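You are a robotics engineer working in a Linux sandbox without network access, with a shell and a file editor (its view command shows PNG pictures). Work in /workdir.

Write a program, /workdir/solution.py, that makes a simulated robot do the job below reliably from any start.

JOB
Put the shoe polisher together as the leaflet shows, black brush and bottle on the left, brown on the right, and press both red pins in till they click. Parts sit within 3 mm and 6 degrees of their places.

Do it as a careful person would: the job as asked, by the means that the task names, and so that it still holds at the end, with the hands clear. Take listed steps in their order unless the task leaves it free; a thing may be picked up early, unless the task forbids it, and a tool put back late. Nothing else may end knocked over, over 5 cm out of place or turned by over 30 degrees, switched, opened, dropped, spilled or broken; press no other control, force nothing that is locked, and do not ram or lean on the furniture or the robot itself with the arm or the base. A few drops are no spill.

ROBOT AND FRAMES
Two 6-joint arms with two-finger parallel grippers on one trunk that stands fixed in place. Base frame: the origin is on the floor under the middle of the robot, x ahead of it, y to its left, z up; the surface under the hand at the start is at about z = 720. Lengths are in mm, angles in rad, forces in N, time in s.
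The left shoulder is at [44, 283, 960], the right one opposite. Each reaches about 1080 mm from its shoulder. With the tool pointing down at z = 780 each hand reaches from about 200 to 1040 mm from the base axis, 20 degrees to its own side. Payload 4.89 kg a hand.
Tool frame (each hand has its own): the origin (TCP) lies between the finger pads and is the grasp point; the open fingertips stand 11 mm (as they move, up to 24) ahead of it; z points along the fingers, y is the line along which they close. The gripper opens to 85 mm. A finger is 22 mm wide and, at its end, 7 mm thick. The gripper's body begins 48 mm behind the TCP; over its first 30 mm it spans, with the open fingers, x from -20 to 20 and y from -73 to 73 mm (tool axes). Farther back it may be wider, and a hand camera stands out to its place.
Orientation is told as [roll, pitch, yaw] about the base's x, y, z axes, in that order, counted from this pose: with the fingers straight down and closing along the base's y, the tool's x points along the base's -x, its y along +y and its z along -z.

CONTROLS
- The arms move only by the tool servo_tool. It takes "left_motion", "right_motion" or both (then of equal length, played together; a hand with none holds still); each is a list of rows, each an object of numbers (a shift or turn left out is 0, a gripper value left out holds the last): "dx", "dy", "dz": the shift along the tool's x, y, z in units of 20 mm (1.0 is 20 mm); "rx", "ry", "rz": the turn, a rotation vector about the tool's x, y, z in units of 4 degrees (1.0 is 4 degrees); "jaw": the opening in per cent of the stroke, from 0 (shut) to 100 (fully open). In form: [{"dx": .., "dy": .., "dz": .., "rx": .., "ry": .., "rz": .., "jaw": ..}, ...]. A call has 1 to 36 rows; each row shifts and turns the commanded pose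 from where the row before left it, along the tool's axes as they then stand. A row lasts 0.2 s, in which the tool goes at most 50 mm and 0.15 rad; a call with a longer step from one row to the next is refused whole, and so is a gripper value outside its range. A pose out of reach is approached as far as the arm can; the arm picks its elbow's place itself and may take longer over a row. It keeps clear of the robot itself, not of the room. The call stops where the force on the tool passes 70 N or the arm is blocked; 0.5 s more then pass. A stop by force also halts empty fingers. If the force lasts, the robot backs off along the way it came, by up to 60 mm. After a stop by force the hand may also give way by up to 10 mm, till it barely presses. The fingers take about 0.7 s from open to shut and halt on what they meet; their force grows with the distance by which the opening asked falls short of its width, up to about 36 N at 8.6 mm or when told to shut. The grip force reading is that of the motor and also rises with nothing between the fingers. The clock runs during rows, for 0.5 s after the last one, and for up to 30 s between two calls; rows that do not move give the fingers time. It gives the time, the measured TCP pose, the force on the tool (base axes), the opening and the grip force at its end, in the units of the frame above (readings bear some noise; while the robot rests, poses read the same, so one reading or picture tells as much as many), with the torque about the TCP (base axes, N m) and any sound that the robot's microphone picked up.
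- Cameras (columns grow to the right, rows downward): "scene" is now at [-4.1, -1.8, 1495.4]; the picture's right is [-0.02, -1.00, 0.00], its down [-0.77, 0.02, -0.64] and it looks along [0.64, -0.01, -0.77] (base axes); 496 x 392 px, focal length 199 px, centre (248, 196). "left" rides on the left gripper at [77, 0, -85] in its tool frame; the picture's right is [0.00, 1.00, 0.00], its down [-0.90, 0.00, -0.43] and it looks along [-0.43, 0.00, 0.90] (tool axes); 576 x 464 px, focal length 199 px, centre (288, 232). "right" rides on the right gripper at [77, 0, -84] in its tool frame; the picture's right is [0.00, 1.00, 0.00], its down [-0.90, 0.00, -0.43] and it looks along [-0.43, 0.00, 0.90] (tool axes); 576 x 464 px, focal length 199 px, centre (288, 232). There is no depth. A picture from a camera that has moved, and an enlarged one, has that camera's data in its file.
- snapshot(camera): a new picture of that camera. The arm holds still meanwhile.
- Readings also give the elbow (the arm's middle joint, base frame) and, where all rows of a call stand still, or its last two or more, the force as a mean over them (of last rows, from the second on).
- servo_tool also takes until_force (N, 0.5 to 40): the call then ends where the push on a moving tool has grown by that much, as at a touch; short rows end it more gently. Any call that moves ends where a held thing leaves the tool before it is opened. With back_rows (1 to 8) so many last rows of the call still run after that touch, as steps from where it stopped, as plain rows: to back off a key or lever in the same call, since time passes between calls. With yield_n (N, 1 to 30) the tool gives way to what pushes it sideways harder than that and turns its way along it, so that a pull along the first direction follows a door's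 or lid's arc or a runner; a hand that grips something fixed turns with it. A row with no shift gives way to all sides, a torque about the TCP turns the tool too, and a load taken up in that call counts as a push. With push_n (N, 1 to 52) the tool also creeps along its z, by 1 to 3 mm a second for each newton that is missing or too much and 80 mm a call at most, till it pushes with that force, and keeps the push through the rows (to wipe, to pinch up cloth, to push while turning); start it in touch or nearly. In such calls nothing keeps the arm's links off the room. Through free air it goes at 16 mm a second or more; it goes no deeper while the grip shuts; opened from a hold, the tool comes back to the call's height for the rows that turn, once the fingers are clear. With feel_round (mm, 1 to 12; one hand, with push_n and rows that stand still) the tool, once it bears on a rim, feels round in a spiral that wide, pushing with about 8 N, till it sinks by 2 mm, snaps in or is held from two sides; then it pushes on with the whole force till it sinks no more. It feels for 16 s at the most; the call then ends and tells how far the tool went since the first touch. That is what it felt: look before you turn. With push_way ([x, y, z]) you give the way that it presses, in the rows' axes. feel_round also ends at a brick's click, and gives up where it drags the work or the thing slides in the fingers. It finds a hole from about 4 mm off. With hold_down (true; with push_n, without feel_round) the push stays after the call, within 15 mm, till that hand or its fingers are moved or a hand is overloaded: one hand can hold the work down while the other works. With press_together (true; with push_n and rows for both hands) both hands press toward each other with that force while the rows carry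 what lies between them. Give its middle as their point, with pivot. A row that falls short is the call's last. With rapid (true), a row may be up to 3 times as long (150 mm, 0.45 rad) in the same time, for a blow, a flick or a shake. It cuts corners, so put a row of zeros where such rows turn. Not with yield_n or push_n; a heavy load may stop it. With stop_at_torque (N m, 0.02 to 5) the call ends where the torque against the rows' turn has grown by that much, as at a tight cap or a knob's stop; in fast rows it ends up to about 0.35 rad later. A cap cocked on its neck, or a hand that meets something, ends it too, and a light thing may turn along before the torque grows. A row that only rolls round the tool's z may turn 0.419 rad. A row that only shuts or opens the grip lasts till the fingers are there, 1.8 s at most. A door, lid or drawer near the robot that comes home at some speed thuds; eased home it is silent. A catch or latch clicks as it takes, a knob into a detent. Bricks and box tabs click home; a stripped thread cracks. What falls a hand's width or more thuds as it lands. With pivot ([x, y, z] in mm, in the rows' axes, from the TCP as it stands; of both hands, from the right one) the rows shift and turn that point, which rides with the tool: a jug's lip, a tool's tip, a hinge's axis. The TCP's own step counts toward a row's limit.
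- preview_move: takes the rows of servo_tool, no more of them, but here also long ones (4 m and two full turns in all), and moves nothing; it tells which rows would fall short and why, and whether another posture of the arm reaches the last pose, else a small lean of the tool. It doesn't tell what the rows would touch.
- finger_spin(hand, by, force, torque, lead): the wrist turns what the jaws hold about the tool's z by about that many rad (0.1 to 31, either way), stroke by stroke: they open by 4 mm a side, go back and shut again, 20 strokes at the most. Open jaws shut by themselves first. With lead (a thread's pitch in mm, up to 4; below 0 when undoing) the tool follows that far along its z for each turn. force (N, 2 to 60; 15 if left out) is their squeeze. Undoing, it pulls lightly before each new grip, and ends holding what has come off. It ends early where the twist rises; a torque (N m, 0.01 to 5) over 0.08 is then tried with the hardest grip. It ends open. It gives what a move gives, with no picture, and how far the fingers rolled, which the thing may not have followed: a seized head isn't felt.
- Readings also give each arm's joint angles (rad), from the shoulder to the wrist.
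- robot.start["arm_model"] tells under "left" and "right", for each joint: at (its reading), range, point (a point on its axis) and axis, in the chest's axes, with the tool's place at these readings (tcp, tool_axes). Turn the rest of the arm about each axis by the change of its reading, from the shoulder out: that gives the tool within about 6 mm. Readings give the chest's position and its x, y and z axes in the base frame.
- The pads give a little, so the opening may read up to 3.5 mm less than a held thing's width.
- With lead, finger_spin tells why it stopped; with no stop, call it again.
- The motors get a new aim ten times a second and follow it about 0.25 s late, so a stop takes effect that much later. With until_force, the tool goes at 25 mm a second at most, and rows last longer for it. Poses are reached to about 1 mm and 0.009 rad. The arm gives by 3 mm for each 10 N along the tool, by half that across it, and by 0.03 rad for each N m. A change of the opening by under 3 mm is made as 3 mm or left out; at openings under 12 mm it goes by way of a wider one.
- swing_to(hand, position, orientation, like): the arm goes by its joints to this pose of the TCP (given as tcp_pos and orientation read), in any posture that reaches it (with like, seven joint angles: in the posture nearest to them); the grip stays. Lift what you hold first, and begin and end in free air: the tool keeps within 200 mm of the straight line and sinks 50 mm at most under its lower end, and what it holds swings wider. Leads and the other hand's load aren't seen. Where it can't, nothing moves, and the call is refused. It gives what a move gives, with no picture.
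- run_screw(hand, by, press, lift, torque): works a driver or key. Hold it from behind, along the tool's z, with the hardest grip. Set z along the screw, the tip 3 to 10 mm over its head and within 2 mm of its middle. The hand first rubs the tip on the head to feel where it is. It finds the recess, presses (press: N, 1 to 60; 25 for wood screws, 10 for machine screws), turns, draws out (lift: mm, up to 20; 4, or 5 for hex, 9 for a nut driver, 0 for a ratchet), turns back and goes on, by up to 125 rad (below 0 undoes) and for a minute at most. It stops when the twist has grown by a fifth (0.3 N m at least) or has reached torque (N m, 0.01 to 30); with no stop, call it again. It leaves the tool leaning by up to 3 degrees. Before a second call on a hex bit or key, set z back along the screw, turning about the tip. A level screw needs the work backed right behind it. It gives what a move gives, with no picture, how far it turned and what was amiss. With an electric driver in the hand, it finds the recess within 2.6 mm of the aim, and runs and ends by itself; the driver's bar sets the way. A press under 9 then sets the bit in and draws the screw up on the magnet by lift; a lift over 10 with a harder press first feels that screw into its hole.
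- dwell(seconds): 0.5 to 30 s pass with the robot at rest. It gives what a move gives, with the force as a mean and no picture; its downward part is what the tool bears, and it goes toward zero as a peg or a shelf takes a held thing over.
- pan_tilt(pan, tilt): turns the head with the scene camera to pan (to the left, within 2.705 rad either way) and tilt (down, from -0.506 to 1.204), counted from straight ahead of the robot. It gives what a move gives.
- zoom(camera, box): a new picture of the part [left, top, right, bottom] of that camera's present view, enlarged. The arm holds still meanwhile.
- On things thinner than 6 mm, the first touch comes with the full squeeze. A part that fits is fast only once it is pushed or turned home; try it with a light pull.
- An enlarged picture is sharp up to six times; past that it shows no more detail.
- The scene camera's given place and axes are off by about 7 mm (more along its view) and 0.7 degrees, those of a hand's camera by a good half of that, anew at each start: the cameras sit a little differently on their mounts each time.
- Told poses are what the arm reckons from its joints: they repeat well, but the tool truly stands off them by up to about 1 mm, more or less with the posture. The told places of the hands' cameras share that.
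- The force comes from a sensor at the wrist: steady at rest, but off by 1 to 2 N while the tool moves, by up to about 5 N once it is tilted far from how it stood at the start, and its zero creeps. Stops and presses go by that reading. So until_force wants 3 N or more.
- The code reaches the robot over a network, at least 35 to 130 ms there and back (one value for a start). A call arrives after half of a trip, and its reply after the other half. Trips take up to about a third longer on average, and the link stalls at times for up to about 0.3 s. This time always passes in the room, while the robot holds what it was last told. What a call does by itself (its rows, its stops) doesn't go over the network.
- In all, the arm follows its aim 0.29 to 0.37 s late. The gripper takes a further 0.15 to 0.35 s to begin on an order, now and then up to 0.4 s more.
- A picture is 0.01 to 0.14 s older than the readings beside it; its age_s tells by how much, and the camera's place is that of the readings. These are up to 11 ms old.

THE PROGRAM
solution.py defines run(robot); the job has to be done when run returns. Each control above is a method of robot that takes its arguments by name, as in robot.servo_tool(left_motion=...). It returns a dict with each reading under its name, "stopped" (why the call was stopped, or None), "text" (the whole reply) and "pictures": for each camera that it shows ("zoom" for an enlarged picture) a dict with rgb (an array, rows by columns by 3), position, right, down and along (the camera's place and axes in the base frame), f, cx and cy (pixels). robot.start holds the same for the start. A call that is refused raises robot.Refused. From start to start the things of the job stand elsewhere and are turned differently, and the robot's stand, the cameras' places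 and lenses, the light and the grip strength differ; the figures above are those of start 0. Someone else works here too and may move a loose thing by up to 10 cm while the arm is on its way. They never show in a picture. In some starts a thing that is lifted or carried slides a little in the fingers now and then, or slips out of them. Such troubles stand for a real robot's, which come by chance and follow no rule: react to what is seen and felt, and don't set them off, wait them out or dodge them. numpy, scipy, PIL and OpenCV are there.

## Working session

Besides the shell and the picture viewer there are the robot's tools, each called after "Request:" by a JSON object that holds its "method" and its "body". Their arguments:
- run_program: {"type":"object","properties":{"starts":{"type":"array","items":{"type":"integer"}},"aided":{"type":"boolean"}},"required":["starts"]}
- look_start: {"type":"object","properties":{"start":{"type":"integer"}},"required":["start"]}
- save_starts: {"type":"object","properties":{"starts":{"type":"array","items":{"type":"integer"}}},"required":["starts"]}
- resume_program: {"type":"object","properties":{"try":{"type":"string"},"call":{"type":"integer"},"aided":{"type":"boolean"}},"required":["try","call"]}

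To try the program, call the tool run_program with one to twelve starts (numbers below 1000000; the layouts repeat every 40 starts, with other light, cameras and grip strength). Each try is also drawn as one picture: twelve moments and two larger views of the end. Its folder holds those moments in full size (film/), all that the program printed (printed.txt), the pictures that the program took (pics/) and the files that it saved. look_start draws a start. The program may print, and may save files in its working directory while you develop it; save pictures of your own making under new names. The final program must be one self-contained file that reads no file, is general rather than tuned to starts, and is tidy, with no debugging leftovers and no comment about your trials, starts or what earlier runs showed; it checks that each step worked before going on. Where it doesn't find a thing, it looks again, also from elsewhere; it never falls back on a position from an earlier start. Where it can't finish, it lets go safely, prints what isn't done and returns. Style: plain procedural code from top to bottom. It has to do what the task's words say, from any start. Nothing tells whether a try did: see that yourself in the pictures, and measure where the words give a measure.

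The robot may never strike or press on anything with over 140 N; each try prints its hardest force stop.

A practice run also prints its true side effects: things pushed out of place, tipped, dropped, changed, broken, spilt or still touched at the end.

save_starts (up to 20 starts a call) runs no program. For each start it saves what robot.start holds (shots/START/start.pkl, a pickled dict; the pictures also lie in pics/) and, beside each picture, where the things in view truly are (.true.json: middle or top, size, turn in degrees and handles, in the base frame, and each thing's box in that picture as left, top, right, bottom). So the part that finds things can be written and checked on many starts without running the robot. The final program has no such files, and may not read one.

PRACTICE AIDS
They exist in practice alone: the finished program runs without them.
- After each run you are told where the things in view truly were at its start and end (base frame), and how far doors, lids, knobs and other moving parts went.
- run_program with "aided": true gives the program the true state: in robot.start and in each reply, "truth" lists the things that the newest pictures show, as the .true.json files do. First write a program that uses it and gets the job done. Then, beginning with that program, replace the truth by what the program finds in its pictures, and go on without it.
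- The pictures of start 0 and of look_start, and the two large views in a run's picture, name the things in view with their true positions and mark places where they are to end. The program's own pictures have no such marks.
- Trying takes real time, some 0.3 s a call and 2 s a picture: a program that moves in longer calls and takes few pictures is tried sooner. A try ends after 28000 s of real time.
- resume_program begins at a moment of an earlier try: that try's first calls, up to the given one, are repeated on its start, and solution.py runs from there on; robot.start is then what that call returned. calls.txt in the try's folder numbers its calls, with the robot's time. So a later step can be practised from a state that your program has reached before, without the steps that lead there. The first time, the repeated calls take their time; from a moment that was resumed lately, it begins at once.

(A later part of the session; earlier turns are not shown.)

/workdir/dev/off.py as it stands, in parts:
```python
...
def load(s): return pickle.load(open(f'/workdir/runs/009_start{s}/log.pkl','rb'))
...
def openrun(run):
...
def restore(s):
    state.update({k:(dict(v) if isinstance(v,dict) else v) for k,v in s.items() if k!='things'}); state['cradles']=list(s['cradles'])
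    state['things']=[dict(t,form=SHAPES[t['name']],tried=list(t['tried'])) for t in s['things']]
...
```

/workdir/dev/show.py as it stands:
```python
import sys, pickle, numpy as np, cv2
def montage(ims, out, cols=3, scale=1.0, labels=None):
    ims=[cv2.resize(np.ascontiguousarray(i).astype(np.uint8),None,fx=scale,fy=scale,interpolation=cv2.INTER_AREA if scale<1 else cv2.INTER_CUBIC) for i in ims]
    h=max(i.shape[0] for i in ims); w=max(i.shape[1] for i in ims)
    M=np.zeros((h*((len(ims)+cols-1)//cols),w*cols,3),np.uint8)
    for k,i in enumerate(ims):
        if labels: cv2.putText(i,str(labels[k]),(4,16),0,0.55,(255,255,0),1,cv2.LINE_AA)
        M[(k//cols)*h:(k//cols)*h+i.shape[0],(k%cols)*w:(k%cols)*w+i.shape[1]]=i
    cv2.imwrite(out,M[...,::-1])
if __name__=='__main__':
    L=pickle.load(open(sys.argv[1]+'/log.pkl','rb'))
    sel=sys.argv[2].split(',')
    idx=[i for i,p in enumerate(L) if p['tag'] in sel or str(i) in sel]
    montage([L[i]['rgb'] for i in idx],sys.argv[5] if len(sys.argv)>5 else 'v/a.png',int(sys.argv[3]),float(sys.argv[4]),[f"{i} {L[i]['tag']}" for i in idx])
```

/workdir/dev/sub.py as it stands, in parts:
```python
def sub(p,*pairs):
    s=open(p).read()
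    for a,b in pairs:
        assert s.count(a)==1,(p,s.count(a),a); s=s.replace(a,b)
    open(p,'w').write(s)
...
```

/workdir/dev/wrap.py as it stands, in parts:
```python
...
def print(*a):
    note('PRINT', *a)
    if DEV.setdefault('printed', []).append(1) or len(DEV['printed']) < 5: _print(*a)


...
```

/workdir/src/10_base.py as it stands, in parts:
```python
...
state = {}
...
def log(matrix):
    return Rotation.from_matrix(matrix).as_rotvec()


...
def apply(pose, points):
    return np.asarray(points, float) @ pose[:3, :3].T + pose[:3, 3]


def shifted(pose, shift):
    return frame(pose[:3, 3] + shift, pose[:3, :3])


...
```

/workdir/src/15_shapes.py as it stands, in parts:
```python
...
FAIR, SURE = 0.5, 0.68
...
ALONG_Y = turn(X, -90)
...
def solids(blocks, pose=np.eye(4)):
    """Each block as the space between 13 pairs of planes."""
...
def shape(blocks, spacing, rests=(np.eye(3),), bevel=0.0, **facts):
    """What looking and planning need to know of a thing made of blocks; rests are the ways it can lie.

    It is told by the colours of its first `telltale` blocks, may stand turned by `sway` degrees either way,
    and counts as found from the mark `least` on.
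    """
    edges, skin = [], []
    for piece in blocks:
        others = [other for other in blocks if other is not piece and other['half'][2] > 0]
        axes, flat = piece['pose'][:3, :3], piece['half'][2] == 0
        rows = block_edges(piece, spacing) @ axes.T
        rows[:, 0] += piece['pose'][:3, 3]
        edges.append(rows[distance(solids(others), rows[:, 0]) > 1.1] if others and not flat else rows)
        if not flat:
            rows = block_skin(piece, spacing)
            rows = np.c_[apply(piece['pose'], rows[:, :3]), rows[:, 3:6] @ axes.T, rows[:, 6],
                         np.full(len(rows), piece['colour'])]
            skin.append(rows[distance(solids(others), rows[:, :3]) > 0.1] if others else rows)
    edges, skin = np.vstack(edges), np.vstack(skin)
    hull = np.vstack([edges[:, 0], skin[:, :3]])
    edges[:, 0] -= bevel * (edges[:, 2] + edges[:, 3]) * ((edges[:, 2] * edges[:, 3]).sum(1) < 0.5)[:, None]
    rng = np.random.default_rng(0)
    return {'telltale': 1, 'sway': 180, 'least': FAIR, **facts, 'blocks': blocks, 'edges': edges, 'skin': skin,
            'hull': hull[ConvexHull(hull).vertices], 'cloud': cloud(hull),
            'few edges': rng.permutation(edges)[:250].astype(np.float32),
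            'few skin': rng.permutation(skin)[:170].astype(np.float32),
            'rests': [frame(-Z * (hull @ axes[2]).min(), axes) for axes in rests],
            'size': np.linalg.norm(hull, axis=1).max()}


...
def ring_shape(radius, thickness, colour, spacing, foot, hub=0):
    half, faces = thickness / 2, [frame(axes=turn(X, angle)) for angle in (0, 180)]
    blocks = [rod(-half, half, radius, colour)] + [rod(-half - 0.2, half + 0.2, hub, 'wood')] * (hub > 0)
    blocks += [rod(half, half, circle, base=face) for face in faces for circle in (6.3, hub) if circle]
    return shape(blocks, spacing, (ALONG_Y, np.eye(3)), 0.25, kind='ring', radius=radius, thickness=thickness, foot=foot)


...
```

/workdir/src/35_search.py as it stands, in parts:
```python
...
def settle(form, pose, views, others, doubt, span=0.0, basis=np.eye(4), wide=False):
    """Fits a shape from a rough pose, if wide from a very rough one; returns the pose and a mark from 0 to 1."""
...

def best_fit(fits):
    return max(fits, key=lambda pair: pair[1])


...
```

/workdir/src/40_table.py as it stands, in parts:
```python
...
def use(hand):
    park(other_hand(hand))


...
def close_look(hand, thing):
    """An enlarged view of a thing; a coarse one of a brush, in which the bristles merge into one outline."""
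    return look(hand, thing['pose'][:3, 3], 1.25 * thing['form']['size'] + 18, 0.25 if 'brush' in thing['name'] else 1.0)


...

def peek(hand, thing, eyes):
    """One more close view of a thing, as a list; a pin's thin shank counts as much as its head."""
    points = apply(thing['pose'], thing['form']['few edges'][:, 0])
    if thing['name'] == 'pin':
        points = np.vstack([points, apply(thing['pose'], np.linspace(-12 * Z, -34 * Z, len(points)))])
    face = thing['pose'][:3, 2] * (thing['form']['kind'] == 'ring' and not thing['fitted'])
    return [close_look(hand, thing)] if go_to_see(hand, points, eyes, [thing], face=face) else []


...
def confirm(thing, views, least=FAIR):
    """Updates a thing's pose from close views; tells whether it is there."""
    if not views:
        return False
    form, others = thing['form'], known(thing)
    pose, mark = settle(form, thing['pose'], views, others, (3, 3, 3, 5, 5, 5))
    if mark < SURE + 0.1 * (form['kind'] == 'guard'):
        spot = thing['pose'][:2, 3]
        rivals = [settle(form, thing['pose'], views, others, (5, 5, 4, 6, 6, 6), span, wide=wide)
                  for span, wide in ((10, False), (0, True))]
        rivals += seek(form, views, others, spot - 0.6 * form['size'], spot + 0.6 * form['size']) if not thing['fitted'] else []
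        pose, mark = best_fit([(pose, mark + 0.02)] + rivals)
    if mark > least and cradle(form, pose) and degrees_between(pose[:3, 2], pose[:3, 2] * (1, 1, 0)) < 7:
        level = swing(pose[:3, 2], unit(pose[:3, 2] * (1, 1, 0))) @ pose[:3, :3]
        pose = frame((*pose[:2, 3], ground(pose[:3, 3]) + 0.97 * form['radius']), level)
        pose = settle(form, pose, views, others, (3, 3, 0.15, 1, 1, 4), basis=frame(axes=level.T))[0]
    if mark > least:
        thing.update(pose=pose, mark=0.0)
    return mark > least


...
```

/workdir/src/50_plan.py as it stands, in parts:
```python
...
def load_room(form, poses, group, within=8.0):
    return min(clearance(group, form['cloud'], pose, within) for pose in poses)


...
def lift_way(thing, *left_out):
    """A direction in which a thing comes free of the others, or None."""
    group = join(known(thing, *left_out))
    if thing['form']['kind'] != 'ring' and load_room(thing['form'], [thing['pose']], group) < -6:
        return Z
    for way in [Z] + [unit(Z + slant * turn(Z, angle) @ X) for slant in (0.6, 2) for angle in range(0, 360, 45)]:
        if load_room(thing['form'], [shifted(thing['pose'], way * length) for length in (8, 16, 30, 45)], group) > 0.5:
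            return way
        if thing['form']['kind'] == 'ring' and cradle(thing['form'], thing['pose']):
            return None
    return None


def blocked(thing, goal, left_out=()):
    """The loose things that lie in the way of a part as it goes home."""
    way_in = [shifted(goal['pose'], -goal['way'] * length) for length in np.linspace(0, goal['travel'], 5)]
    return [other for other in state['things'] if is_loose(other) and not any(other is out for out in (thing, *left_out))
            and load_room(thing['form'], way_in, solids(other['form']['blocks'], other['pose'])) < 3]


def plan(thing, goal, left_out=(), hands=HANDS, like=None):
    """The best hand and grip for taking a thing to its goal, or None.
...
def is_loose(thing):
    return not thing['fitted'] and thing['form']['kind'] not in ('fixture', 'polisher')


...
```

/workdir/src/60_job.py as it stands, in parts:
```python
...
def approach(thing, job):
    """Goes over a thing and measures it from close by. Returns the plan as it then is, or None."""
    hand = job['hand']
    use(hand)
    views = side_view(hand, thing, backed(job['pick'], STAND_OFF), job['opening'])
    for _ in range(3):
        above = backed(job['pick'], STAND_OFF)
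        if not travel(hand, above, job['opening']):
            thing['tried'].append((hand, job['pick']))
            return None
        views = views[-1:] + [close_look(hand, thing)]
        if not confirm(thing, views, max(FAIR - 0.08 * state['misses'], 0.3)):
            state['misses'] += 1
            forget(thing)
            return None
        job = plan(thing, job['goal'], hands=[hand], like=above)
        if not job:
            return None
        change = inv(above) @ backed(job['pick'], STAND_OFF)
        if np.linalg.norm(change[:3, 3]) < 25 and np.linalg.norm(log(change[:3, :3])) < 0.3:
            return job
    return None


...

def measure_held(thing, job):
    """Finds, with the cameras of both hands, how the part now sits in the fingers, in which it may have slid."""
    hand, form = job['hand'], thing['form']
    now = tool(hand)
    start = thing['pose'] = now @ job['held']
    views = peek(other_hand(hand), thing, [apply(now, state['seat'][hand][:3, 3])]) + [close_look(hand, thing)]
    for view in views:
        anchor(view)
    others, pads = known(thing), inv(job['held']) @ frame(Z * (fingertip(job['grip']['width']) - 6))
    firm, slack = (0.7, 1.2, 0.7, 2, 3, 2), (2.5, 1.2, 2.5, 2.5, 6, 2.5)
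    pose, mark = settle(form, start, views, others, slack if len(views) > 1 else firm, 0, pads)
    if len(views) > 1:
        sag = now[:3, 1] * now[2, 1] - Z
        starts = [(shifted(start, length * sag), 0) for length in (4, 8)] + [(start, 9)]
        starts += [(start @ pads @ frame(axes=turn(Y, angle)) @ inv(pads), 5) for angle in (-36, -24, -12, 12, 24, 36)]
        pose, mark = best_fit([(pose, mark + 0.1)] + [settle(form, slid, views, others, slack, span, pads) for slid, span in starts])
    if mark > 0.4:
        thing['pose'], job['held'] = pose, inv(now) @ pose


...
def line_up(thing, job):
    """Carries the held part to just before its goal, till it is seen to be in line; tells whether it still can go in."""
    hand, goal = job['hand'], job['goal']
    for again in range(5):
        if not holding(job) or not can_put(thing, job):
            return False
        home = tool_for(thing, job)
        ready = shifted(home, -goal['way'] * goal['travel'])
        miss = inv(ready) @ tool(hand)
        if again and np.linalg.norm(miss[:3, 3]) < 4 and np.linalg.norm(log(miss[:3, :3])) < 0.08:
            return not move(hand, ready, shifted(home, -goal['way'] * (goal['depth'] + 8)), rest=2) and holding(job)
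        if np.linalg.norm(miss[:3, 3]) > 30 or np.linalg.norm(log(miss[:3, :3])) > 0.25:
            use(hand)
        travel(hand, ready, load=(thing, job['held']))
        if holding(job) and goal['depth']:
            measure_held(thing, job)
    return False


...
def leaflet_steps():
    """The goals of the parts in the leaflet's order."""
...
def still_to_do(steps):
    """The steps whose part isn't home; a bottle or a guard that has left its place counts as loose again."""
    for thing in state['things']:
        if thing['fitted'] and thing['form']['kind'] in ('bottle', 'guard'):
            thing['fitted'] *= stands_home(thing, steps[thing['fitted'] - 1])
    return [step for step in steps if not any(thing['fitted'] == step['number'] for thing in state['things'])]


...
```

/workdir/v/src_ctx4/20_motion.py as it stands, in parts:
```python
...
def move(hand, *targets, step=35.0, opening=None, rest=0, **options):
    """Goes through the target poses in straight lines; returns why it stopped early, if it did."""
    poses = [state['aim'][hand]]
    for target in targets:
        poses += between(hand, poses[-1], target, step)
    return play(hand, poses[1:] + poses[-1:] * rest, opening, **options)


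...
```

```bash
cd /workdir; ls dev; cat dev/wrap.py dev/off.py dev/t_plan.py dev/sub.py dev/b_eval.py; ls runs
```

```text
b_collect.py
b_eval.py
cal.pkl
dbg.py
m_body.py
m_body2.py
m_grip.py
m_guard.py
m_parts.py
meas.py
mini.py
moves.py
odd.py
off.py
q.pkl
q2.pkl
resume.py
show.py
sub.py
t_dbg.py
t_guard.py
t_held.py
t_plan.py
t_survey.py
t_world.py
tr.sh
v.py
world1.pkl
world12.pkl
world14.pkl
world15.pkl
world16.pkl
world18.pkl
world19.pkl
world3.pkl
world4.pkl
world6.pkl
world7.pkl
world8.pkl
wrap.py


# ======================= development wrapper (never part of the final program)
import pickle, sys, traceback, time as _time
LOG, TRACE = [], []
np.set_printoptions(suppress=True, precision=1, linewidth=200)
NAME = {'metal flange': 'flange', 'black brush wheel': 'black brush', 'brown brush wheel': 'brown brush', 'yellow spacer': 'spacer',
        'felt buff': 'buff', 'black cream bottle': 'black bottle', 'brown cream bottle': 'brown bottle',
        'green splash guard': 'guard', 'red locking pin': 'pin'}
DEV = {'truth': None, 'calls': 0}


def note(*a):
    TRACE.append(f"[{DEV['calls']:4d} {state['reply']['time_s']:6.1f}] " + ' '.join(str(x) for x in a))


def snapshot_state():
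    return {'base': {k: v.copy() for k, v in state['base'].items()}, 'mount': {k: v.copy() for k, v in state['mount'].items()},
            'seat': state.get('seat'), 'calls': DEV['calls'], 'M': DEV.get('M'),
            'lens': {k: {n: v[n] for n in ('camera', 'told', 'f', 'centre', 'limit')} for k, v in state['lens'].items()}, 'aim': dict(state.get('aim', {})), 'cradles': list(state['cradles']),
            'reply': {k: v for k, v in state['reply'].items() if k not in ('pictures', 'truth')},
            'misses': state['misses'], 'things': [{k: (list(v) if k == 'tried' else v) for k, v in t.items() if k != 'form'} for t in state['things']]}


class Spy:
    def __init__(self, robot):
        self._r = robot; self.start = robot.start; self.Refused = robot.Refused

    def __getattr__(self, name):
        f = getattr(self._r, name)
        def call(**kw):
            DEV['calls'] += 1
            r = f(**kw)
            if r.get('truth') and r.get('pictures'): DEV['truth'] = r['truth']
            if name == 'zoom': DEV['pic'] = next(iter(r['pictures'].values()))
            return r
        return call


def truth_near(thing, pose=None):
    pose = thing['pose'] if pose is None else pose
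    T = [t for t in DEV['truth'] or [] if NAME.get(t['name']) == thing['name']]
    if not T: return ''
    p = pose[:3, 3] if thing['name'] != 'pin' else apply(pose, -10 * Z)
    M = state['base']['left'][:3, 3].copy(); M[2] = 729
    if 'M' not in DEV:
        F = np.array([t['centre'] for t in DEV.get('first', []) if 'spacer' in t['name']])
        DEV['M'] = vec(F[:, 0].mean() + 15, F[:, 1].mean(), 729) if len(F) == 2 else M
    M = DEV['M']
    t = min(T, key=lambda t: np.linalg.norm(vec(*t['centre']) - M - p))
    return f"(truth-est {vec(*t['centre']) - M - p} tilt {t.get('tilt')})"


def wrap(name):
    def deco(g):
        f = globals()[name]
        globals()[name] = lambda *a, **k: g(f, *a, **k)
    return deco


def caller():
    return '<'.join([fr.name for fr in traceback.extract_stack() if fr.name not in ('_', '<lambda>', 'caller', 'run', 'call', '<module>', '<listcomp>', '<genexpr>', 'move', 'play')][::-1][:3])


@wrap('look')
def _(f, camera, *a, **k):
    view = f(camera, *a, **k)
    pic = dict(DEV['pic']); pic['rgb'] = cv2.imencode('.png', np.asarray(pic['rgb'], np.uint8))[1]
    with open('pics.bin', 'ab') as file: pic['at'] = file.tell(); pic['n'] = file.write(pic.pop('rgb').tobytes())
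    LOG.append({**pic, 'tag': caller(), 'hand': camera, 'truth': DEV['truth'], 'state': snapshot_state(), 'screens': view['screens'], 'scale': view['f'] / pic['f']})
    view['index'] = len(LOG) - 1
    if camera == 'scene' and len([t for t in DEV['truth'] or [] if 'spacer' in t['name']]) == 2: DEV.setdefault('first', DEV['truth'])
    note('look', len(LOG) - 1, camera, LOG[-1]['tag'])
    return view


@wrap('play')
def _(f, hand, poses, opening=None, **options):
    out = f(hand, poses, opening, **options); r = state['reply']
    extra = [l for l in r['text'].split('\n') if not l.startswith(('left', 'right', 'chest', 'head', 'time_s', 'The last', 'truth')) and l.strip()]
    note(' ', hand[0], caller(), len(poses), 'rows', '' if opening is None else f'jaw{opening:.0f}', ' '.join(f'{k[:5]}={v}' for k, v in options.items() if k != 'push_way'), 'p', tool(hand)[:3, 3], 'miss', poses and tool(hand)[:3, 3] - poses[-1][:3, 3],
         'F', r[hand + '_contact_force'], 'gap', gap(hand), ' | '.join(extra).replace('the force on the tool changed by as much as was asked; the commanded pose now lies on the row', 'F').replace("'s line, as far as the tool got", '')[:400])
    return out


@wrap('confirm')
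def _(f, thing, views, *a, **k):
    was = thing['pose']; out = f(thing, views, *a, **k)
    mark = 0 if not views else settle(thing['form'], thing['pose'], views, known(thing), (1, 1, 1, 1, 1, 1))[1]
    note('confirm', thing['name'], [v.get('index') for v in views], out, f'mark {mark:.2f}', thing['pose'][:3, 3], 'moved', thing['pose'][:3, 3] - was[:3, 3], 'axis', (thing['pose'][:3, 2] * 100).round(), truth_near(thing))
    return out


@wrap('measure_held')
def _(f, thing, job, *a, **k):
    was = job['held']; out = f(thing, job, *a, **k)
    note('held', thing['name'], 'change', job['held'][:3, 3] - was[:3, 3], np.degrees(log(job['held'][:3, :3] @ was[:3, :3].T)), truth_near(thing, tool(job['hand']) @ job['held']))
    return out


@wrap('keep_watch')
def _(f):
    PLANS.append(snapshot_state()); was = [(t, t['mark']) for t in state['things']]; f(); DEV['t'] = _time.process_time()
    note('watch', len(PLANS) - 1, ' '.join(f"{t['name'][:2]}{t['mark'] * 100:.0f}" for t in state['things'] if t['mark']))


@wrap('look_again')
def _(f, thing):
    note('NOTE look again', thing['name'], thing['pose'][:3, 3], f"{thing['mark']:.2f}", caller()); f(thing)


for _name in ('forget', 'push_ring', 'lay_down', 'search', 'secure', 'press_pin'):
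    @wrap(_name)
    def _(f, *a, _name=_name):
        if _name in ('search', 'lay_down'): note('NOTE', _name, a[0] if _name == 'search' else '')
        out = f(*a)
        if _name in ('forget', 'push_ring') or _name in ('secure', 'press_pin') and not out: note('NOTE', _name, out, [x['name'] for x in a if isinstance(x, dict) and 'form' in x], caller())
        return out


@wrap('next_move')
def _(f, *a, **k):
    thing, job = f(*a, **k)
    if not job: note('NOTE no plan', len(PLANS) - 1, a[1][0]['name'])
    return thing, job


@wrap('carry_out')
def _(f, thing, job):
    t = DEV['t']
    note('PLAN', len(PLANS) - 1, f'{_time.process_time() - t:.1f}s', thing and (thing['name'], thing['pose'][:3, 3]),
         job and (job['hand'], f"cost {job['cost']:.1f} lean {lean_of(job['pick']):.0f}/{lean_of(job['put']):.0f} to", job['to'][:3, 3], 'grip', inv(job['grip']['pose'])[:3, 3], job['opening'], job['release'], 'askew' * (job['grip']['entry'] is not job['grip']['pose'])))
    f(thing, job)


PLANS = []


@wrap('add_missing')
def _(f, *a, **k):
    t = _time.process_time(); had = list(state['things']); f(*a, **k)
    note('FOUND', f'{_time.process_time() - t:.1f}s', 'missing', {n: c - sum(t['name'] == n for t in state['things']) for n, c in KIT.items() if c != sum(t['name'] == n for t in state['things'])})
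    DEV['truth'] = LOG[-1]['truth']
    for thing in state['things']:
        if not any(thing is h for h in had): note('     ', thing['name'], thing['pose'][:3, 3], (thing['pose'][:3, 2] * 100).round(), truth_near(thing))


_print = print
def print(*a):
    note('PRINT', *a)
    if DEV.setdefault('printed', []).append(1) or len(DEV['printed']) < 5: _print(*a)


@wrap('run')
def _(f, robot):
    try:
        globals().get('MAIN', f)(Spy(robot))
    except BaseException:
        TRACE.append(traceback.format_exc()); _print(traceback.format_exc()[-1500:])
    import resource; note('NOTE memory', resource.getrusage(0).ru_maxrss // 1024, 'MB cpu', round(_time.process_time()))
    open('trace.txt', 'w').write('\n'.join(TRACE) + '\n')
    pickle.dump({'pics': LOG, 'plans': PLANS, 'end': snapshot_state()}, open('log.pkl', 'wb'))
"""Offline helpers: exec the sources and draw overlays."""
import glob, pickle, sys, time
sys.path.insert(0,'/workdir/dev')
from show import montage
for f in sorted(glob.glob('/workdir/src/*.py')): exec(compile(open(f).read(),f,'exec'))
np.set_printoptions(suppress=True,precision=2,linewidth=160)
STARTS=[1,3,4,6,7,8,12,14,15,16,18,19]
def load(s): return pickle.load(open(f'/workdir/runs/009_start{s}/log.pkl','rb'))
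def true_machine(L):
    F=np.array([t['centre'] for t in L[0]['truth'] if 'spacer' in t['name']]+[t['centre'] for p in L for t in p['truth'] if 'spacer' in t['name']])
    return vec(np.median(F[:,0])+15,(F[:,1].max()+F[:,1].min())/2,729)
def overlay(view,items,crop=None):
    im=np.ascontiguousarray(view['rgb'].astype(np.uint8)); allp=[]
    for form,pose,*rest in items:
        e=visible_edges(form,pose,view,rest[0] if rest else [])
        if not len(e): continue
        px=project(view,apply(inv(viewpoint(view))@pose,e[:,0])); allp.append(px)
    k=1
    if crop and allp:
        a=np.vstack(allp); c=(a.max(0)+a.min(0))/2; h=(a.max(0)-a.min(0)).max()*0.65+6; k=crop/2/h
        im=cv2.warpAffine(im,np.array([[k,0,crop/2-k*c[0]],[0,k,crop/2-k*c[1]]]),(crop,crop),flags=cv2.INTER_CUBIC); allp=[(p-c)*k+crop/2 for p in allp]
    elif crop: return np.zeros((crop,crop,3),np.uint8)
    for px in allp:
        for p in px: cv2.circle(im,tuple(np.round(p*8).astype(int).tolist()),9,(255,0,255),-1,cv2.LINE_AA,3)
    return im
NAME={'metal flange':'flange','black brush wheel':'black brush','brown brush wheel':'brown brush','yellow spacer':'spacer','felt buff':'buff','black cream bottle':'black bottle','brown cream bottle':'brown bottle','green splash guard':'guard','red locking pin':'pin'}
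def views_of(L,tags):
    V=[]
    for p in L:
        if p['tag'] in tags:
            v=develop(p['hand'],p)
            if p['hand']!='scene': v['screens']=[solids(gripper_shape(p['gap']),inv(state['base'][p['hand']])@frame(p['tcp'],p['R']))]
            V.append(v)
    return V
def openrun(run):
    global RUN
    f=glob.glob(f'/workdir/runs/{run}*/log.pkl')[0]; RUN=pickle.load(open(f,'rb'))
    if RUN['pics'] and 'at' in RUN['pics'][0]:
        raw=np.fromfile(f.replace('log.pkl','pics.bin'),np.uint8)
        class Lazy(dict):
            def __missing__(p,k):
                if k!='rgb': raise KeyError(k)
                return cv2.imdecode(raw[p['at']:p['at']+p['n']],cv2.IMREAD_COLOR)
        RUN['pics']=[Lazy(p) for p in RUN['pics']]
    return RUN
_develop=develop
def develop(camera,picture,scale=1.0):
    v=_develop(camera,picture,scale); v['rgb']=cv2.resize(np.asarray(picture['rgb']),None,fx=scale,fy=scale,interpolation=cv2.INTER_AREA); return v
def restore(s):
    state.update({k:(dict(v) if isinstance(v,dict) else v) for k,v in s.items() if k!='things'}); state['cradles']=list(s['cradles'])
    state['things']=[dict(t,form=SHAPES[t['name']],tried=list(t['tried'])) for t in s['things']]
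def view_at(i):
    p=RUN['pics'][i]; v=develop(p['hand'],p,p.get('scale',1.0)); v['screens']=p['screens']; v['index']=i; return v
def drawn(i,after=None,names=None):
    """Picture i with the things as known at picture `after`."""
    pics=RUN['pics']; after=i+1 if after is None else after
    restore(pics[after]['state'] if after<len(pics) else RUN['end']); v=develop(pics[i]['hand'],pics[i]); v['screens']=pics[i]['screens']
    return overlay(v,[(t['form'],t['pose'],known(t)) for t in state['things'] if not names or t['name'] in names])
def thing_near(name,p): return min((t for t in state['things'] if t['name']==name),key=lambda t:np.linalg.norm(t['pose'][:3,3]-p))
"""Plans the whole job on cached worlds."""
exec(open('/workdir/dev/off.py').read())
import os
for s in sys.argv[1:]:
    if os.path.exists(f'/workdir/dev/world{s}.pkl'):
        W,B=pickle.load(open(f'/workdir/dev/world{s}.pkl','rb')); state.update(base=B,things=[],cradles=[])
        for n,p in W: new_thing(n,p)
    else:
        r,_,k=s.partition(':'); restore(openrun(r)['plans'][int(k or 0)])
    steps=leaflet_steps(); out=[f'{s} x{state["base"]["left"][0,3]:.0f}:']; T=time.time(); t=T
    def carry_out(thing,job):
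        global t
        d=f"{job['hand'][0]}{job['cost']:.1f}"+(f"/{lean_of(job['pick']):.0f}/{lean_of(job['put']):.0f}" if job['cost']>1.5 else '')+'a'*(job['grip']['entry'] is not job['grip']['pose'])+(f"({time.time()-t:.0f}s)" if time.time()-t>7 else ''); t=time.time()
        if 'number' in job['goal']:
            if job['cost']>1.5: out.append(f"{thing['name'][:2]}:{d}")
            thing['fitted']=job['goal']['number']; thing['pose']=job['goal']['final']
        else: out.append(f"[{thing['name']} {thing['pose'][:2,3].round()} aside {d} to {job['to'][:2,3]}]"); thing['pose']=job['to']
    keep_watch=lambda:None; look_again=lambda t:None; search=lambda l:None
    assemble(steps)
    print(*out,'MISSING' if any(missing(n) for n in PARTS) else '','LEFT',[st['name'] for st in still_to_do(steps)][:2],f'{time.time()-T:.0f}s',flush=True)
def sub(p,*pairs):
    s=open(p).read()
    for a,b in pairs:
        assert s.count(a)==1,(p,s.count(a),a); s=s.replace(a,b)
    open(p,'w').write(s)
def swap(p,start,end,new):
    s=open(p).read(); a=s.index(start); b=s.index(end,a) if end else len(s)
    open(p,'w').write(s[:a]+new+s[b:])
import pickle,numpy as np,sys
np.set_printoptions(suppress=True,precision=1,linewidth=200)
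D=sum((pickle.load(open(f,'rb')) for f in sys.argv[1:]),[])
def sup(r): return ((r[:,3]>0)&((abs(r[:,1])<0.54)|(abs(r[:,2])<1))).astype(float)
def soft(r,s=0.4): return (r[:,3]>0)*np.exp(-0.5*np.minimum(abs(r[:,1])/s,abs(r[:,2])/0.6)**2)
F={'first':None,'best':None,'now':lambda r,c:np.sqrt(sup(r).mean()*c[0]*c[1]),
 'sup':lambda r,c:sup(r).mean(),
 'str.5':lambda r,c:(sup(r)*np.clip(r[:,4]/.5,0,1)).mean(),
 'soft.5':lambda r,c:(soft(r)*np.clip(r[:,4]/.5,0,1)).mean(),
 'soft1':lambda r,c:(soft(r)*np.clip(r[:,4]/1,0,1)).mean(),
 'sum.5':lambda r,c:(soft(r)*np.clip(r[:,4]/.5,0,1)-0.2).sum(),
 'sf*c':lambda r,c:(soft(r)*np.clip(r[:,4]/.5,0,1)).mean()*(c[0]*c[1])**.5,
 'sf*c1':lambda r,c:(soft(r)*np.clip(r[:,4]/.5,0,1)).mean()*(c[0]*c[1])}
print(' '*22+''.join(f'{k:>14s}' for k in F))
for held in (False,True):
    for name in ('flange','brush','spacer','buff','pin','bottle','guard'):
        E=[d for d in D if d['held']==held and name in d['name']]; line=f"{'held' if held else 'rest'} {name:8s} n{len(E):3d}    "
        for k,f in F.items():
            e=[]
            for d in E:
                errs=[np.linalg.norm(c[0]) for c in d['C']]
                e.append(errs[0] if k=='first' else min(errs) if k=='best' else errs[int(np.argmax([f(c[2],c[3]) if len(c[2]) else 0 for c in d['C']]))])
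            e=np.array(e); line+=f'{np.median(e):5.1f}/{np.sort(e)[-2]:3.1f}/{e.max():4.1f}'
        print(line)
002_start0
003_start0
004_start0
005_start0
006_start0
007_start2
008_start2
009_start1
009_start12
009_start14
009_start15
009_start16
009_start18
009_start19
009_start3
009_start4
009_start6
009_start7
009_start8
010_start2
011_start2
012_start2
013_start2
014_start2
015_start2
016_start0
016_start1
016_start3
016_start4
016_start7
016_start8
017_start0
018_start0
018_start1
018_start12
018_start3
018_start4
018_start6
018_start7
018_start8
019_start0
019_start10
019_start11
019_start3
019_start5
019_start9
```

```bash
cd /workdir; cat dev/b_collect.py; cat > v/t.py <<'E'
import pickle,numpy as np
np.set_printoptions(suppress=True,precision=2,linewidth=200)
D=sum((pickle.load(open(f,'rb')) for f in ('v/b1.pkl','v/b2.pkl')),[])
def sup(r): return ((r[:,3]>0)&((abs(r[:,1])<0.54)|(abs(r[:,2])<1))).astype(float)
def mk(c): return np.sqrt(sup(c[2]).mean()*c[3][0]*c[3][1]) if len(c[2]) else 0
for held in (False,True):
    for name in ('flange','brush','spacer','buff','pin','bottle','guard'):
        E=[d for d in D if d['held']==held and name in d['name']]; line=f"{'held' if held else 'rest'} {name:8s} n{len(E):3d} "
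        for b in (0,0.02,0.04,0.07,0.1,0.15,0.25):
            e=[]
            for d in E:
                m=[mk(c) for c in d['C']]; m[0]+=b
                e.append(np.linalg.norm(d['C'][int(np.argmax(m))][0]))
            e=np.sort(e); line+=f'  {b}:{e.mean():4.1f}/{e[-3]:3.1f}/{e[-2]:3.1f}/{e[-1]:3.1f}'
        print(line)
E
python3 v/t.py
```

```text
"""Collects candidate fits with features and true errors for approach and in-hand events."""
exec(open('/workdir/dev/off.py').read())
def features(form,pose,views,others):
    scr=others+cradle(form,pose); rows=[]
    for k,view in enumerate(views):
        e=visible_edges(form,pose,view,scr)
        if len(e)<6: continue
        into=inv(viewpoint(view))@pose; seen=apply(into,e[:,0]); px,n=project(view,seen),edge_normals(seen,e[:,1]@into[:3,:3].T); sc=view['f']/seen[:,2]
        off,found=nearest_edges(view,px,n,np.maximum(0.9*sc,2.0))
        at=(px+off[:,None]*n).astype(np.float32)
        dx,dy=(cv2.remap(l,at[:,None,0],at[:,None,1],cv2.INTER_CUBIC)[:,0]/SLOPE_UNIT for l in view['slope'])
        st=np.linalg.norm(dx*n[:,:1]+dy*n[:,1:],axis=1)
        flat=(e[:,2]*e[:,3]).sum(1)>0.999
        rows.append(np.c_[np.full(len(e),k),off/sc,off,found,st,flat])
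    return np.vstack(rows) if rows else np.zeros((0,6)),colour_marks(form,pose,views,others)
out=[]
for run in sys.argv[2:]:
    openrun(run); M=RUN['end']['M']; P=RUN['pics']
    for i,p in enumerate(P):
        held='close_look<measure_held' in p['tag'] and 'peek<measure_held' in P[i-1]['tag']
        if not(held or p['tag'].startswith('close_look<approach') and 'side_view' in P[i-1]['tag']): continue
        restore(p['state']); hand=p['hand']; now=tool(hand)
        thing=min(state['things'],key=lambda t:np.linalg.norm(t['pose'][:3,3]-apply(now,Z*(30 if held else 80)))+999*(not is_loose(t)))
        form=thing['form']; V=[view_at(i-1),view_at(i)]; others=known(thing); start=thing['pose']
        T=[t for t in p['truth'] if NAME.get(t['name'])==thing['name']]
        if not T: continue
        c=lambda pose:apply(pose,-10*Z*(thing['name']=='pin'))
        t=min(T,key=lambda t:np.linalg.norm(vec(*t['centre'])-M-c(start)))
        if held:
            for v in V: anchor(v)
            pads=inv(start)@now@frame(Z*(fingertip(gap(hand))-6)); slack=(2.5,1.2,2.5,2.5,6,2.5); sag=now[:3,1]*now[2,1]-Z
            S=[(start,0,False),(start,0,True)]+[(shifted(start,l*sag),0,False) for l in (-8,-4,4,8)]+[(start,9,False)]+[(start@pads@frame(axes=turn(Y,a))@inv(pads),5,False) for a in (-36,-24,-12,12,24,36)]
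            C=[settle(form,s,V,others,slack,sp,pads,w)[0] for s,sp,w in S]
        else:
            rng=np.random.default_rng(0)
            C=[settle(form,start,V,others,(3,3,3,5,5,5))[0]]+[settle(form,start,V,others,(5,5,4,6,6,6),sp,wide=w)[0] for sp,w in ((10,False),(0,True))]
            C+=[settle(form,s,V,others,(4,4,4,6,6,6))[0] for s in jostle(np.tile(start,(5,1,1)),4,4,rng)]
        tilt=lambda pose:degrees_between(pose[:3,2],Z)
        out.append({'id':f'{run}:{i}','held':held,'name':thing['name'],'prior':vec(*t['centre'])-M-c(start),'tilt':t.get('tilt'),
                    'C':[(vec(*t['centre'])-M-c(q),tilt(q),*features(form,q,V,others)) for q in C]})
pickle.dump(out,open(sys.argv[1],'wb')); print(len(out))
rest flange   n 43   0: 0.8/1.8/1.8/2.2  0.02: 0.8/1.7/1.9/2.1  0.04: 0.8/1.7/1.9/2.1  0.07: 0.8/1.7/1.9/2.1  0.1: 0.8/1.7/1.9/2.1  0.15: 0.8/1.7/1.9/2.1  0.25: 0.8/1.7/1.9/2.1
rest brush    n 22   0: 2.9/4.1/8.1/8.7  0.02: 2.8/4.1/8.1/8.7  0.04: 2.5/3.8/8.1/8.7  0.07: 1.8/3.4/3.8/8.1  0.1: 1.6/2.3/2.8/8.1  0.15: 1.5/1.9/2.8/8.1  0.25: 1.2/1.8/1.9/2.8
rest spacer   n 21   0: 0.7/1.1/1.2/1.3  0.02: 0.7/1.1/1.2/1.4  0.04: 0.7/1.1/1.2/1.4  0.07: 0.7/1.1/1.2/1.4  0.1: 0.7/1.1/1.2/1.4  0.15: 0.7/1.1/1.2/1.4  0.25: 0.7/1.1/1.2/1.4
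rest buff     n 21   0: 0.7/1.2/1.3/1.5  0.02: 0.6/1.3/1.3/1.5  0.04: 0.6/1.3/1.3/1.5  0.07: 0.6/1.3/1.3/1.5  0.1: 0.6/1.3/1.3/1.5  0.15: 0.6/1.3/1.3/1.5  0.25: 0.6/1.3/1.3/1.5
rest pin      n 24   0: 1.0/1.8/2.0/2.6  0.02: 1.0/1.7/2.0/2.5  0.04: 1.0/1.7/2.0/2.5  0.07: 1.0/1.7/2.0/2.5  0.1: 1.0/1.7/2.0/2.5  0.15: 1.0/1.7/2.0/2.5  0.25: 1.0/1.7/2.0/2.5
rest bottle   n 23   0: 1.1/1.6/1.9/2.0  0.02: 1.0/1.5/1.6/2.0  0.04: 1.0/1.5/1.5/1.6  0.07: 1.0/1.5/1.5/1.6  0.1: 1.0/1.5/1.5/1.6  0.15: 1.0/1.5/1.5/1.6  0.25: 1.0/1.5/1.5/1.6
rest guard    n 35   0: 1.1/1.8/1.9/9.5  0.02: 1.1/1.8/1.9/9.5  0.04: 1.1/1.6/2.1/7.9  0.07: 1.1/1.6/2.1/7.9  0.1: 1.0/1.6/2.1/7.9  0.15: 1.0/1.6/2.1/7.9  0.25: 1.0/1.6/2.1/7.9
held flange   n 20   0: 0.7/0.9/1.5/2.0  0.02: 0.6/0.9/1.4/2.0  0.04: 0.6/0.9/1.4/2.0  0.07: 0.6/0.9/1.4/2.0  0.1: 0.6/0.9/1.4/2.0  0.15: 0.6/0.9/1.4/2.0  0.25: 0.6/0.9/1.4/2.0
held brush    n 18   0: 5.6/16.2/25.7/25.9  0.02: 5.6/16.2/25.7/25.9  0.04: 6.0/20.9/25.7/25.9  0.07: 5.4/20.9/21.1/21.2  0.1: 5.4/20.9/21.1/21.2  0.15: 5.7/20.9/21.1/21.2  0.25: 6.7/20.9/21.1/21.2
held spacer   n 10   0: 0.7/0.6/1.0/2.2  0.02: 0.7/0.6/1.0/2.2  0.04: 0.7/0.6/1.0/2.2  0.07: 0.7/0.6/1.0/2.2  0.1: 0.7/0.6/1.0/2.2  0.15: 0.7/0.6/1.0/2.2  0.25: 0.7/0.6/1.0/2.2
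held buff     n 10   0: 0.7/0.7/0.9/1.6  0.02: 0.7/0.7/0.9/1.5  0.04: 0.7/0.8/0.9/1.5  0.07: 0.7/0.8/0.9/1.5  0.1: 0.7/0.8/0.9/1.5  0.15: 0.7/0.8/0.9/1.5  0.25: 0.7/0.8/0.9/1.5
held pin      n 45   0: 0.9/2.0/2.8/3.4  0.02: 0.9/1.5/2.0/3.4  0.04: 0.9/1.5/2.0/3.4  0.07: 0.9/1.5/2.0/3.4  0.1: 0.9/1.5/2.0/3.4  0.15: 0.9/2.3/2.4/3.4  0.25: 0.9/2.3/2.4/3.4
held bottle   n 23   0: 0.9/1.1/1.1/2.3  0.02: 0.9/1.0/1.1/2.3  0.04: 0.9/1.0/1.1/2.3  0.07: 0.9/1.0/1.1/2.3  0.1: 0.9/1.0/1.1/2.3  0.15: 0.9/1.0/1.1/2.3  0.25: 1.0/1.1/2.3/3.2
held guard    n 35   0: 0.9/1.3/1.3/1.4  0.02: 0.9/1.4/1.4/1.8  0.04: 0.9/1.4/1.5/1.8  0.07: 0.9/1.4/1.5/1.8  0.1: 0.9/1.4/1.5/1.8  0.15: 0.9/1.4/1.5/1.8  0.25: 1.0/1.5/1.8/5.0
```

```bash
cd /workdir; cat > v/e.py <<'E'
import sys; sys.path.insert(0,'dev')
from sub import *
sub('src/35_search.py',('''def best_fit(fits):
    return max(fits, key=lambda pair: pair[1])
''','''def best_fit(fits, lead=0.0):
    """The fit with the best mark; the first one has a lead."""
    best = max(fits, key=lambda pair: pair[1])
    return best if best[1] > fits[0][1] + lead else fits[0]
'''))
sub('src/15_shapes.py',("""    and counts as found from the mark `least` on.
""","""    and counts as found from the mark `least` on. A fit from a good guess has a `lead` over the others.
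"""),("'least': FAIR, **facts","'least': FAIR, 'lead': 0.04, **facts"),
("    return shape(blocks, spacing, (ALONG_Y, np.eye(3)), 0.25, kind='ring', radius=radius, thickness=thickness, foot=foot)",
"""    return shape(blocks, spacing, (ALONG_Y, np.eye(3)), 0.25, kind='ring', radius=radius, thickness=thickness,
                 foot=foot, lead=0.25 if hub else 0.04)"""))
sub('src/40_table.py',("best_fit([(pose, mark + 0.02)] + rivals)","best_fit([(pose, mark)] + rivals, form['lead'] * (mark > least))"),
("def peek(hand, thing, eyes):","def peek(hand, thing, eyes, face=0 * Z):"),
("    face = thing['pose'][:3, 2] * (thing['form']['kind'] == 'ring' and not thing['fitted'])\n","    if thing['form']['kind'] == 'ring' and not thing['fitted']:\n        face = thing['pose'][:3, 2]\n"))
sub('src/60_job.py',("[apply(now, state['seat'][hand][:3, 3])]) + [close_look(hand, thing)]","[apply(now, state['seat'][hand][:3, 3])], now[:3, 1])\n    views.append(close_look(hand, thing))"),
("        pose, mark = best_fit([(pose, mark + 0.1)] + [settle(form, slid, views, others, slack, span, pads) for slid, span in starts])",
"""        rivals = [settle(form, slid, views, others, slack, span, pads) for slid, span in starts]
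        rivals.append(settle(form, start, views, others, slack, 0, pads, wide=True))
        pose, mark = best_fit([(pose, mark)] + rivals, min(form['lead'], 0.1))"""),
("""            return not move(hand, ready, shifted(home""","""            use(hand)
            return not move(hand, ready, shifted(home"""),
("""            measure_held(thing, job)
            short, aside, angle""","""            measure_held(thing, job)
            use(hand)
            short, aside, angle"""),
("""        if np.linalg.norm(miss[:3, 3]) > 30 or np.linalg.norm(log(miss[:3, :3])) > 0.25:
            use(hand)
        travel""","""        if np.linalg.norm(miss[:3, 3]) > 12 or np.linalg.norm(log(miss[:3, :3])) > 0.08:
            use(hand)
        travel"""))
E
python3 v/e.py; export OMP_NUM_THREADS=1; cat > v/t.py <<'E'
exec(open('/workdir/dev/off.py').read())
R=openrun('019_start5'); restore(R['plans'][16]); print(len(R['plans']))
for t in state['things']: print(t['name'],t['fitted'],t['pose'][:3,3],t['pose'][:3,2])
print(state['base']['right'][:3,3])
steps=still_to_do(leaflet_steps()); g=[t for t in state['things'] if t['name']=='guard' and is_loose(t)][0]
print(g['pose'])
print('lift',lift_way(g)); j=plan(g,None); print(j and (j['hand'],j['cost'],j['pick']))
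j=plan(g,steps[0]); print(j and j['cost'])
E
timeout 500 python3 v/t.py
```

```text
22
polisher 0 [0. 0. 0.] [0. 0. 1.]
leaflet 0 [ 337.53 -344.8   123.02] [-0.87 -0.01  0.5 ]
leaflet 0 [337.78 115.61 128.11] [-0.87  0.02  0.5 ]
guard 15 [ 36.41 116.    73.35] [-0.03  0.    1.  ]
guard 0 [ 119.53 -243.14   59.89] [-0.01 -0.    1.  ]
buff 7 [  0. 139.  66.] [0. 1. 0.]
buff 8 [   0. -139.   66.] [0. 1. 0.]
black brush 3 [ 0. 97. 66.] [0. 1. 0.]
brown brush 4 [  0. -97.  66.] [0. 1. 0.]
black bottle 13 [  0.   29.  115.1] [0. 0. 1.]
brown bottle 14 [  0.  -29.  115.1] [0. 0. 1.]
bowl 0 [  68.56 -566.11   18.65] [-0.    0.02  1.  ]
nail brush 0 [ -84.48 -577.59   11.39] [0.01 0.01 1.  ]
spacer 5 [  0. 120.  66.] [0. 1. 0.]
spacer 6 [   0. -120.   66.] [0. 1. 0.]
pin 12 [   0.  -166.5   79.8] [0. 0. 1.]
pin 11 [  0.  166.5  79.8] [0. 0. 1.]
flange 1 [ 0. 78. 66.] [0. 1. 0.]
flange 9 [  0. 154.  66.] [0. 1. 0.]
flange 2 [  0. -78.  66.] [0. 1. 0.]
flange 10 [   0. -154.   66.] [0. 1. 0.]
post 0 [-94.98 340.37  11.22] [-0.   -0.02  1.  ]
stand 0 [144.84 243.01   8.44] [0.03 0.01 1.  ]
post 0 [ -94.98 -340.37   11.22] [-0.   -0.02  1.  ]
stand 0 [ 144.84 -243.01    8.44] [0.03 0.01 1.  ]
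[750.25  80.27 730.24]
[[   1.      0.     -0.01  119.53]
 [  -0.      1.     -0.   -243.14]
 [   0.01    0.      1.     59.89]
 [   0.      0.      0.      1.  ]]
lift None
None
None
```

```bash
cd /workdir; export OMP_NUM_THREADS=1; cat > v/t.py <<'E'
exec(open('/workdir/dev/off.py').read())
R=openrun('019_start5'); restore(R['plans'][16])
g=[t for t in state['things'] if t['name']=='guard' and is_loose(t)][0]
for t in state['things']:
    if t is not g:
        r=[load_room(g['form'],[shifted(g['pose'],Z*l)],solids(t['form']['blocks'],t['pose']),20) for l in (0,8,16,30)]
        if min(r)<20: print(t['name'],np.array(r))
E
timeout 500 python3 v/t.py
```

```text
stand [-4.34 -7.22 -1.78 12.21]
```

```bash
cd /workdir; export OMP_NUM_THREADS=1; cat > v/e.py <<'E'
import sys; sys.path.insert(0,'dev')
from sub import *
sub('src/50_plan.py',("""    if thing['form']['kind'] != 'ring' and load_room(thing['form'], [thing['pose']], group) < -6:
        return Z
""","""    upright = thing['form']['kind'] != 'ring' and thing['pose'][2, 2] > 0.97
    if upright and load_room(thing['form'], [thing['pose']], group) < -2:
        return Z
"""))
E
python3 v/e.py; timeout 500 python3 dev/t_plan.py 019_start5:16 019_start9:16 & cat > v/t.py <<'E'
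exec(open('/workdir/dev/off.py').read())
R=openrun('019_start10'); restore(R['plans'][1]); print(len(R['plans']))
for t in state['things']: print(t['name'],t['fitted'],t['pose'][:3,3],t['pose'][:3,2]) if t['pose'][1,3]<0 else 0
print(state['base']['right'][:3,3])
steps=still_to_do(leaflet_steps()); 
for f in [t for t in state['things'] if t['name']=='flange' and is_loose(t)]:
    print(f['pose'][:3,3],'lift',lift_way(f),[b['name'] for b in blocked(f,steps[0])]); j=plan(f,None); print(j and (j['hand'],j['cost']))
    j=plan(f,steps[0]); print(j and j['cost'])
    for o in state['things']:
        if is_loose(o) and o is not f and o['form']['kind']!='ring' and o['pose'][1,3]<0:
            j=plan(f,steps[0],[o]); print('  without',o['name'],j and j['cost'])
E
timeout 500 python3 v/t.py; wait
```

```text
019_start5:16 x751:  LEFT [] 0s
019_start9:16 x750: [guard [154. 207.] aside l0.6 to [-140.  240.]] gu:l1.6/45/20  LEFT [] 2s
26
leaflet 0 [ 341.64 -345.26  126.11] [-0.86 -0.    0.51]
guard 0 [  61.69 -253.28    7.32] [-0.   -0.9   0.43]
buff 0 [  95.16 -402.06   41.44] [-0. -1.  0.]
brown brush 0 [  94.38 -334.36   44.48] [ 0.03  1.   -0.03]
brown bottle 0 [ -36.79 -243.08   37.92] [-0.  0.  1.]
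bowl 0 [  70.04 -574.6    16.84] [ 0.   -0.01  1.  ]
nail brush 0 [ -86.21 -572.66   12.97] [0.17 0.01 0.99]
spacer 0 [ -14.79 -389.72   11.67] [-0.01  1.    0.02]
pin 0 [-126.03 -359.44    6.63] [-0.02  1.   -0.05]
flange 0 [ -15.13 -289.95   18.26] [-0.  1. -0.]
flange 0 [ -14.97 -340.46   18.1 ] [-0.   -1.    0.04]
post 0 [ -94.94 -340.07   10.58] [0.01 0.01 1.  ]
stand 0 [ 144.64 -242.95    8.5 ] [ 0.04 -0.02  1.  ]
[699.38  80.94 730.84]
[-15.07 340.31  18.11] lift [0. 0. 1.] []
('left', np.float64(0.39472965575752444))
0.5047296557575245
  without guard 0.5047296557575245
  without brown bottle 0.5047296557575245
  without pin 0.5047296557575245
[ -15.13 -289.95   18.26] lift [0. 0. 1.] []
('right', np.float64(7.227377951874044))
7.2534160953190785
  without guard 0.4901186452194214
  without brown bottle 7.2534160953190785
  without pin 7.2534160953190785
[ -14.97 -340.46   18.1 ] lift [0. 0. 1.] []
('right', np.float64(0.40551842892983736))
0.5155184289298373
  without guard 0.5155184289298373
  without brown bottle 0.5155184289298373
  without pin 0.5155184289298373
```

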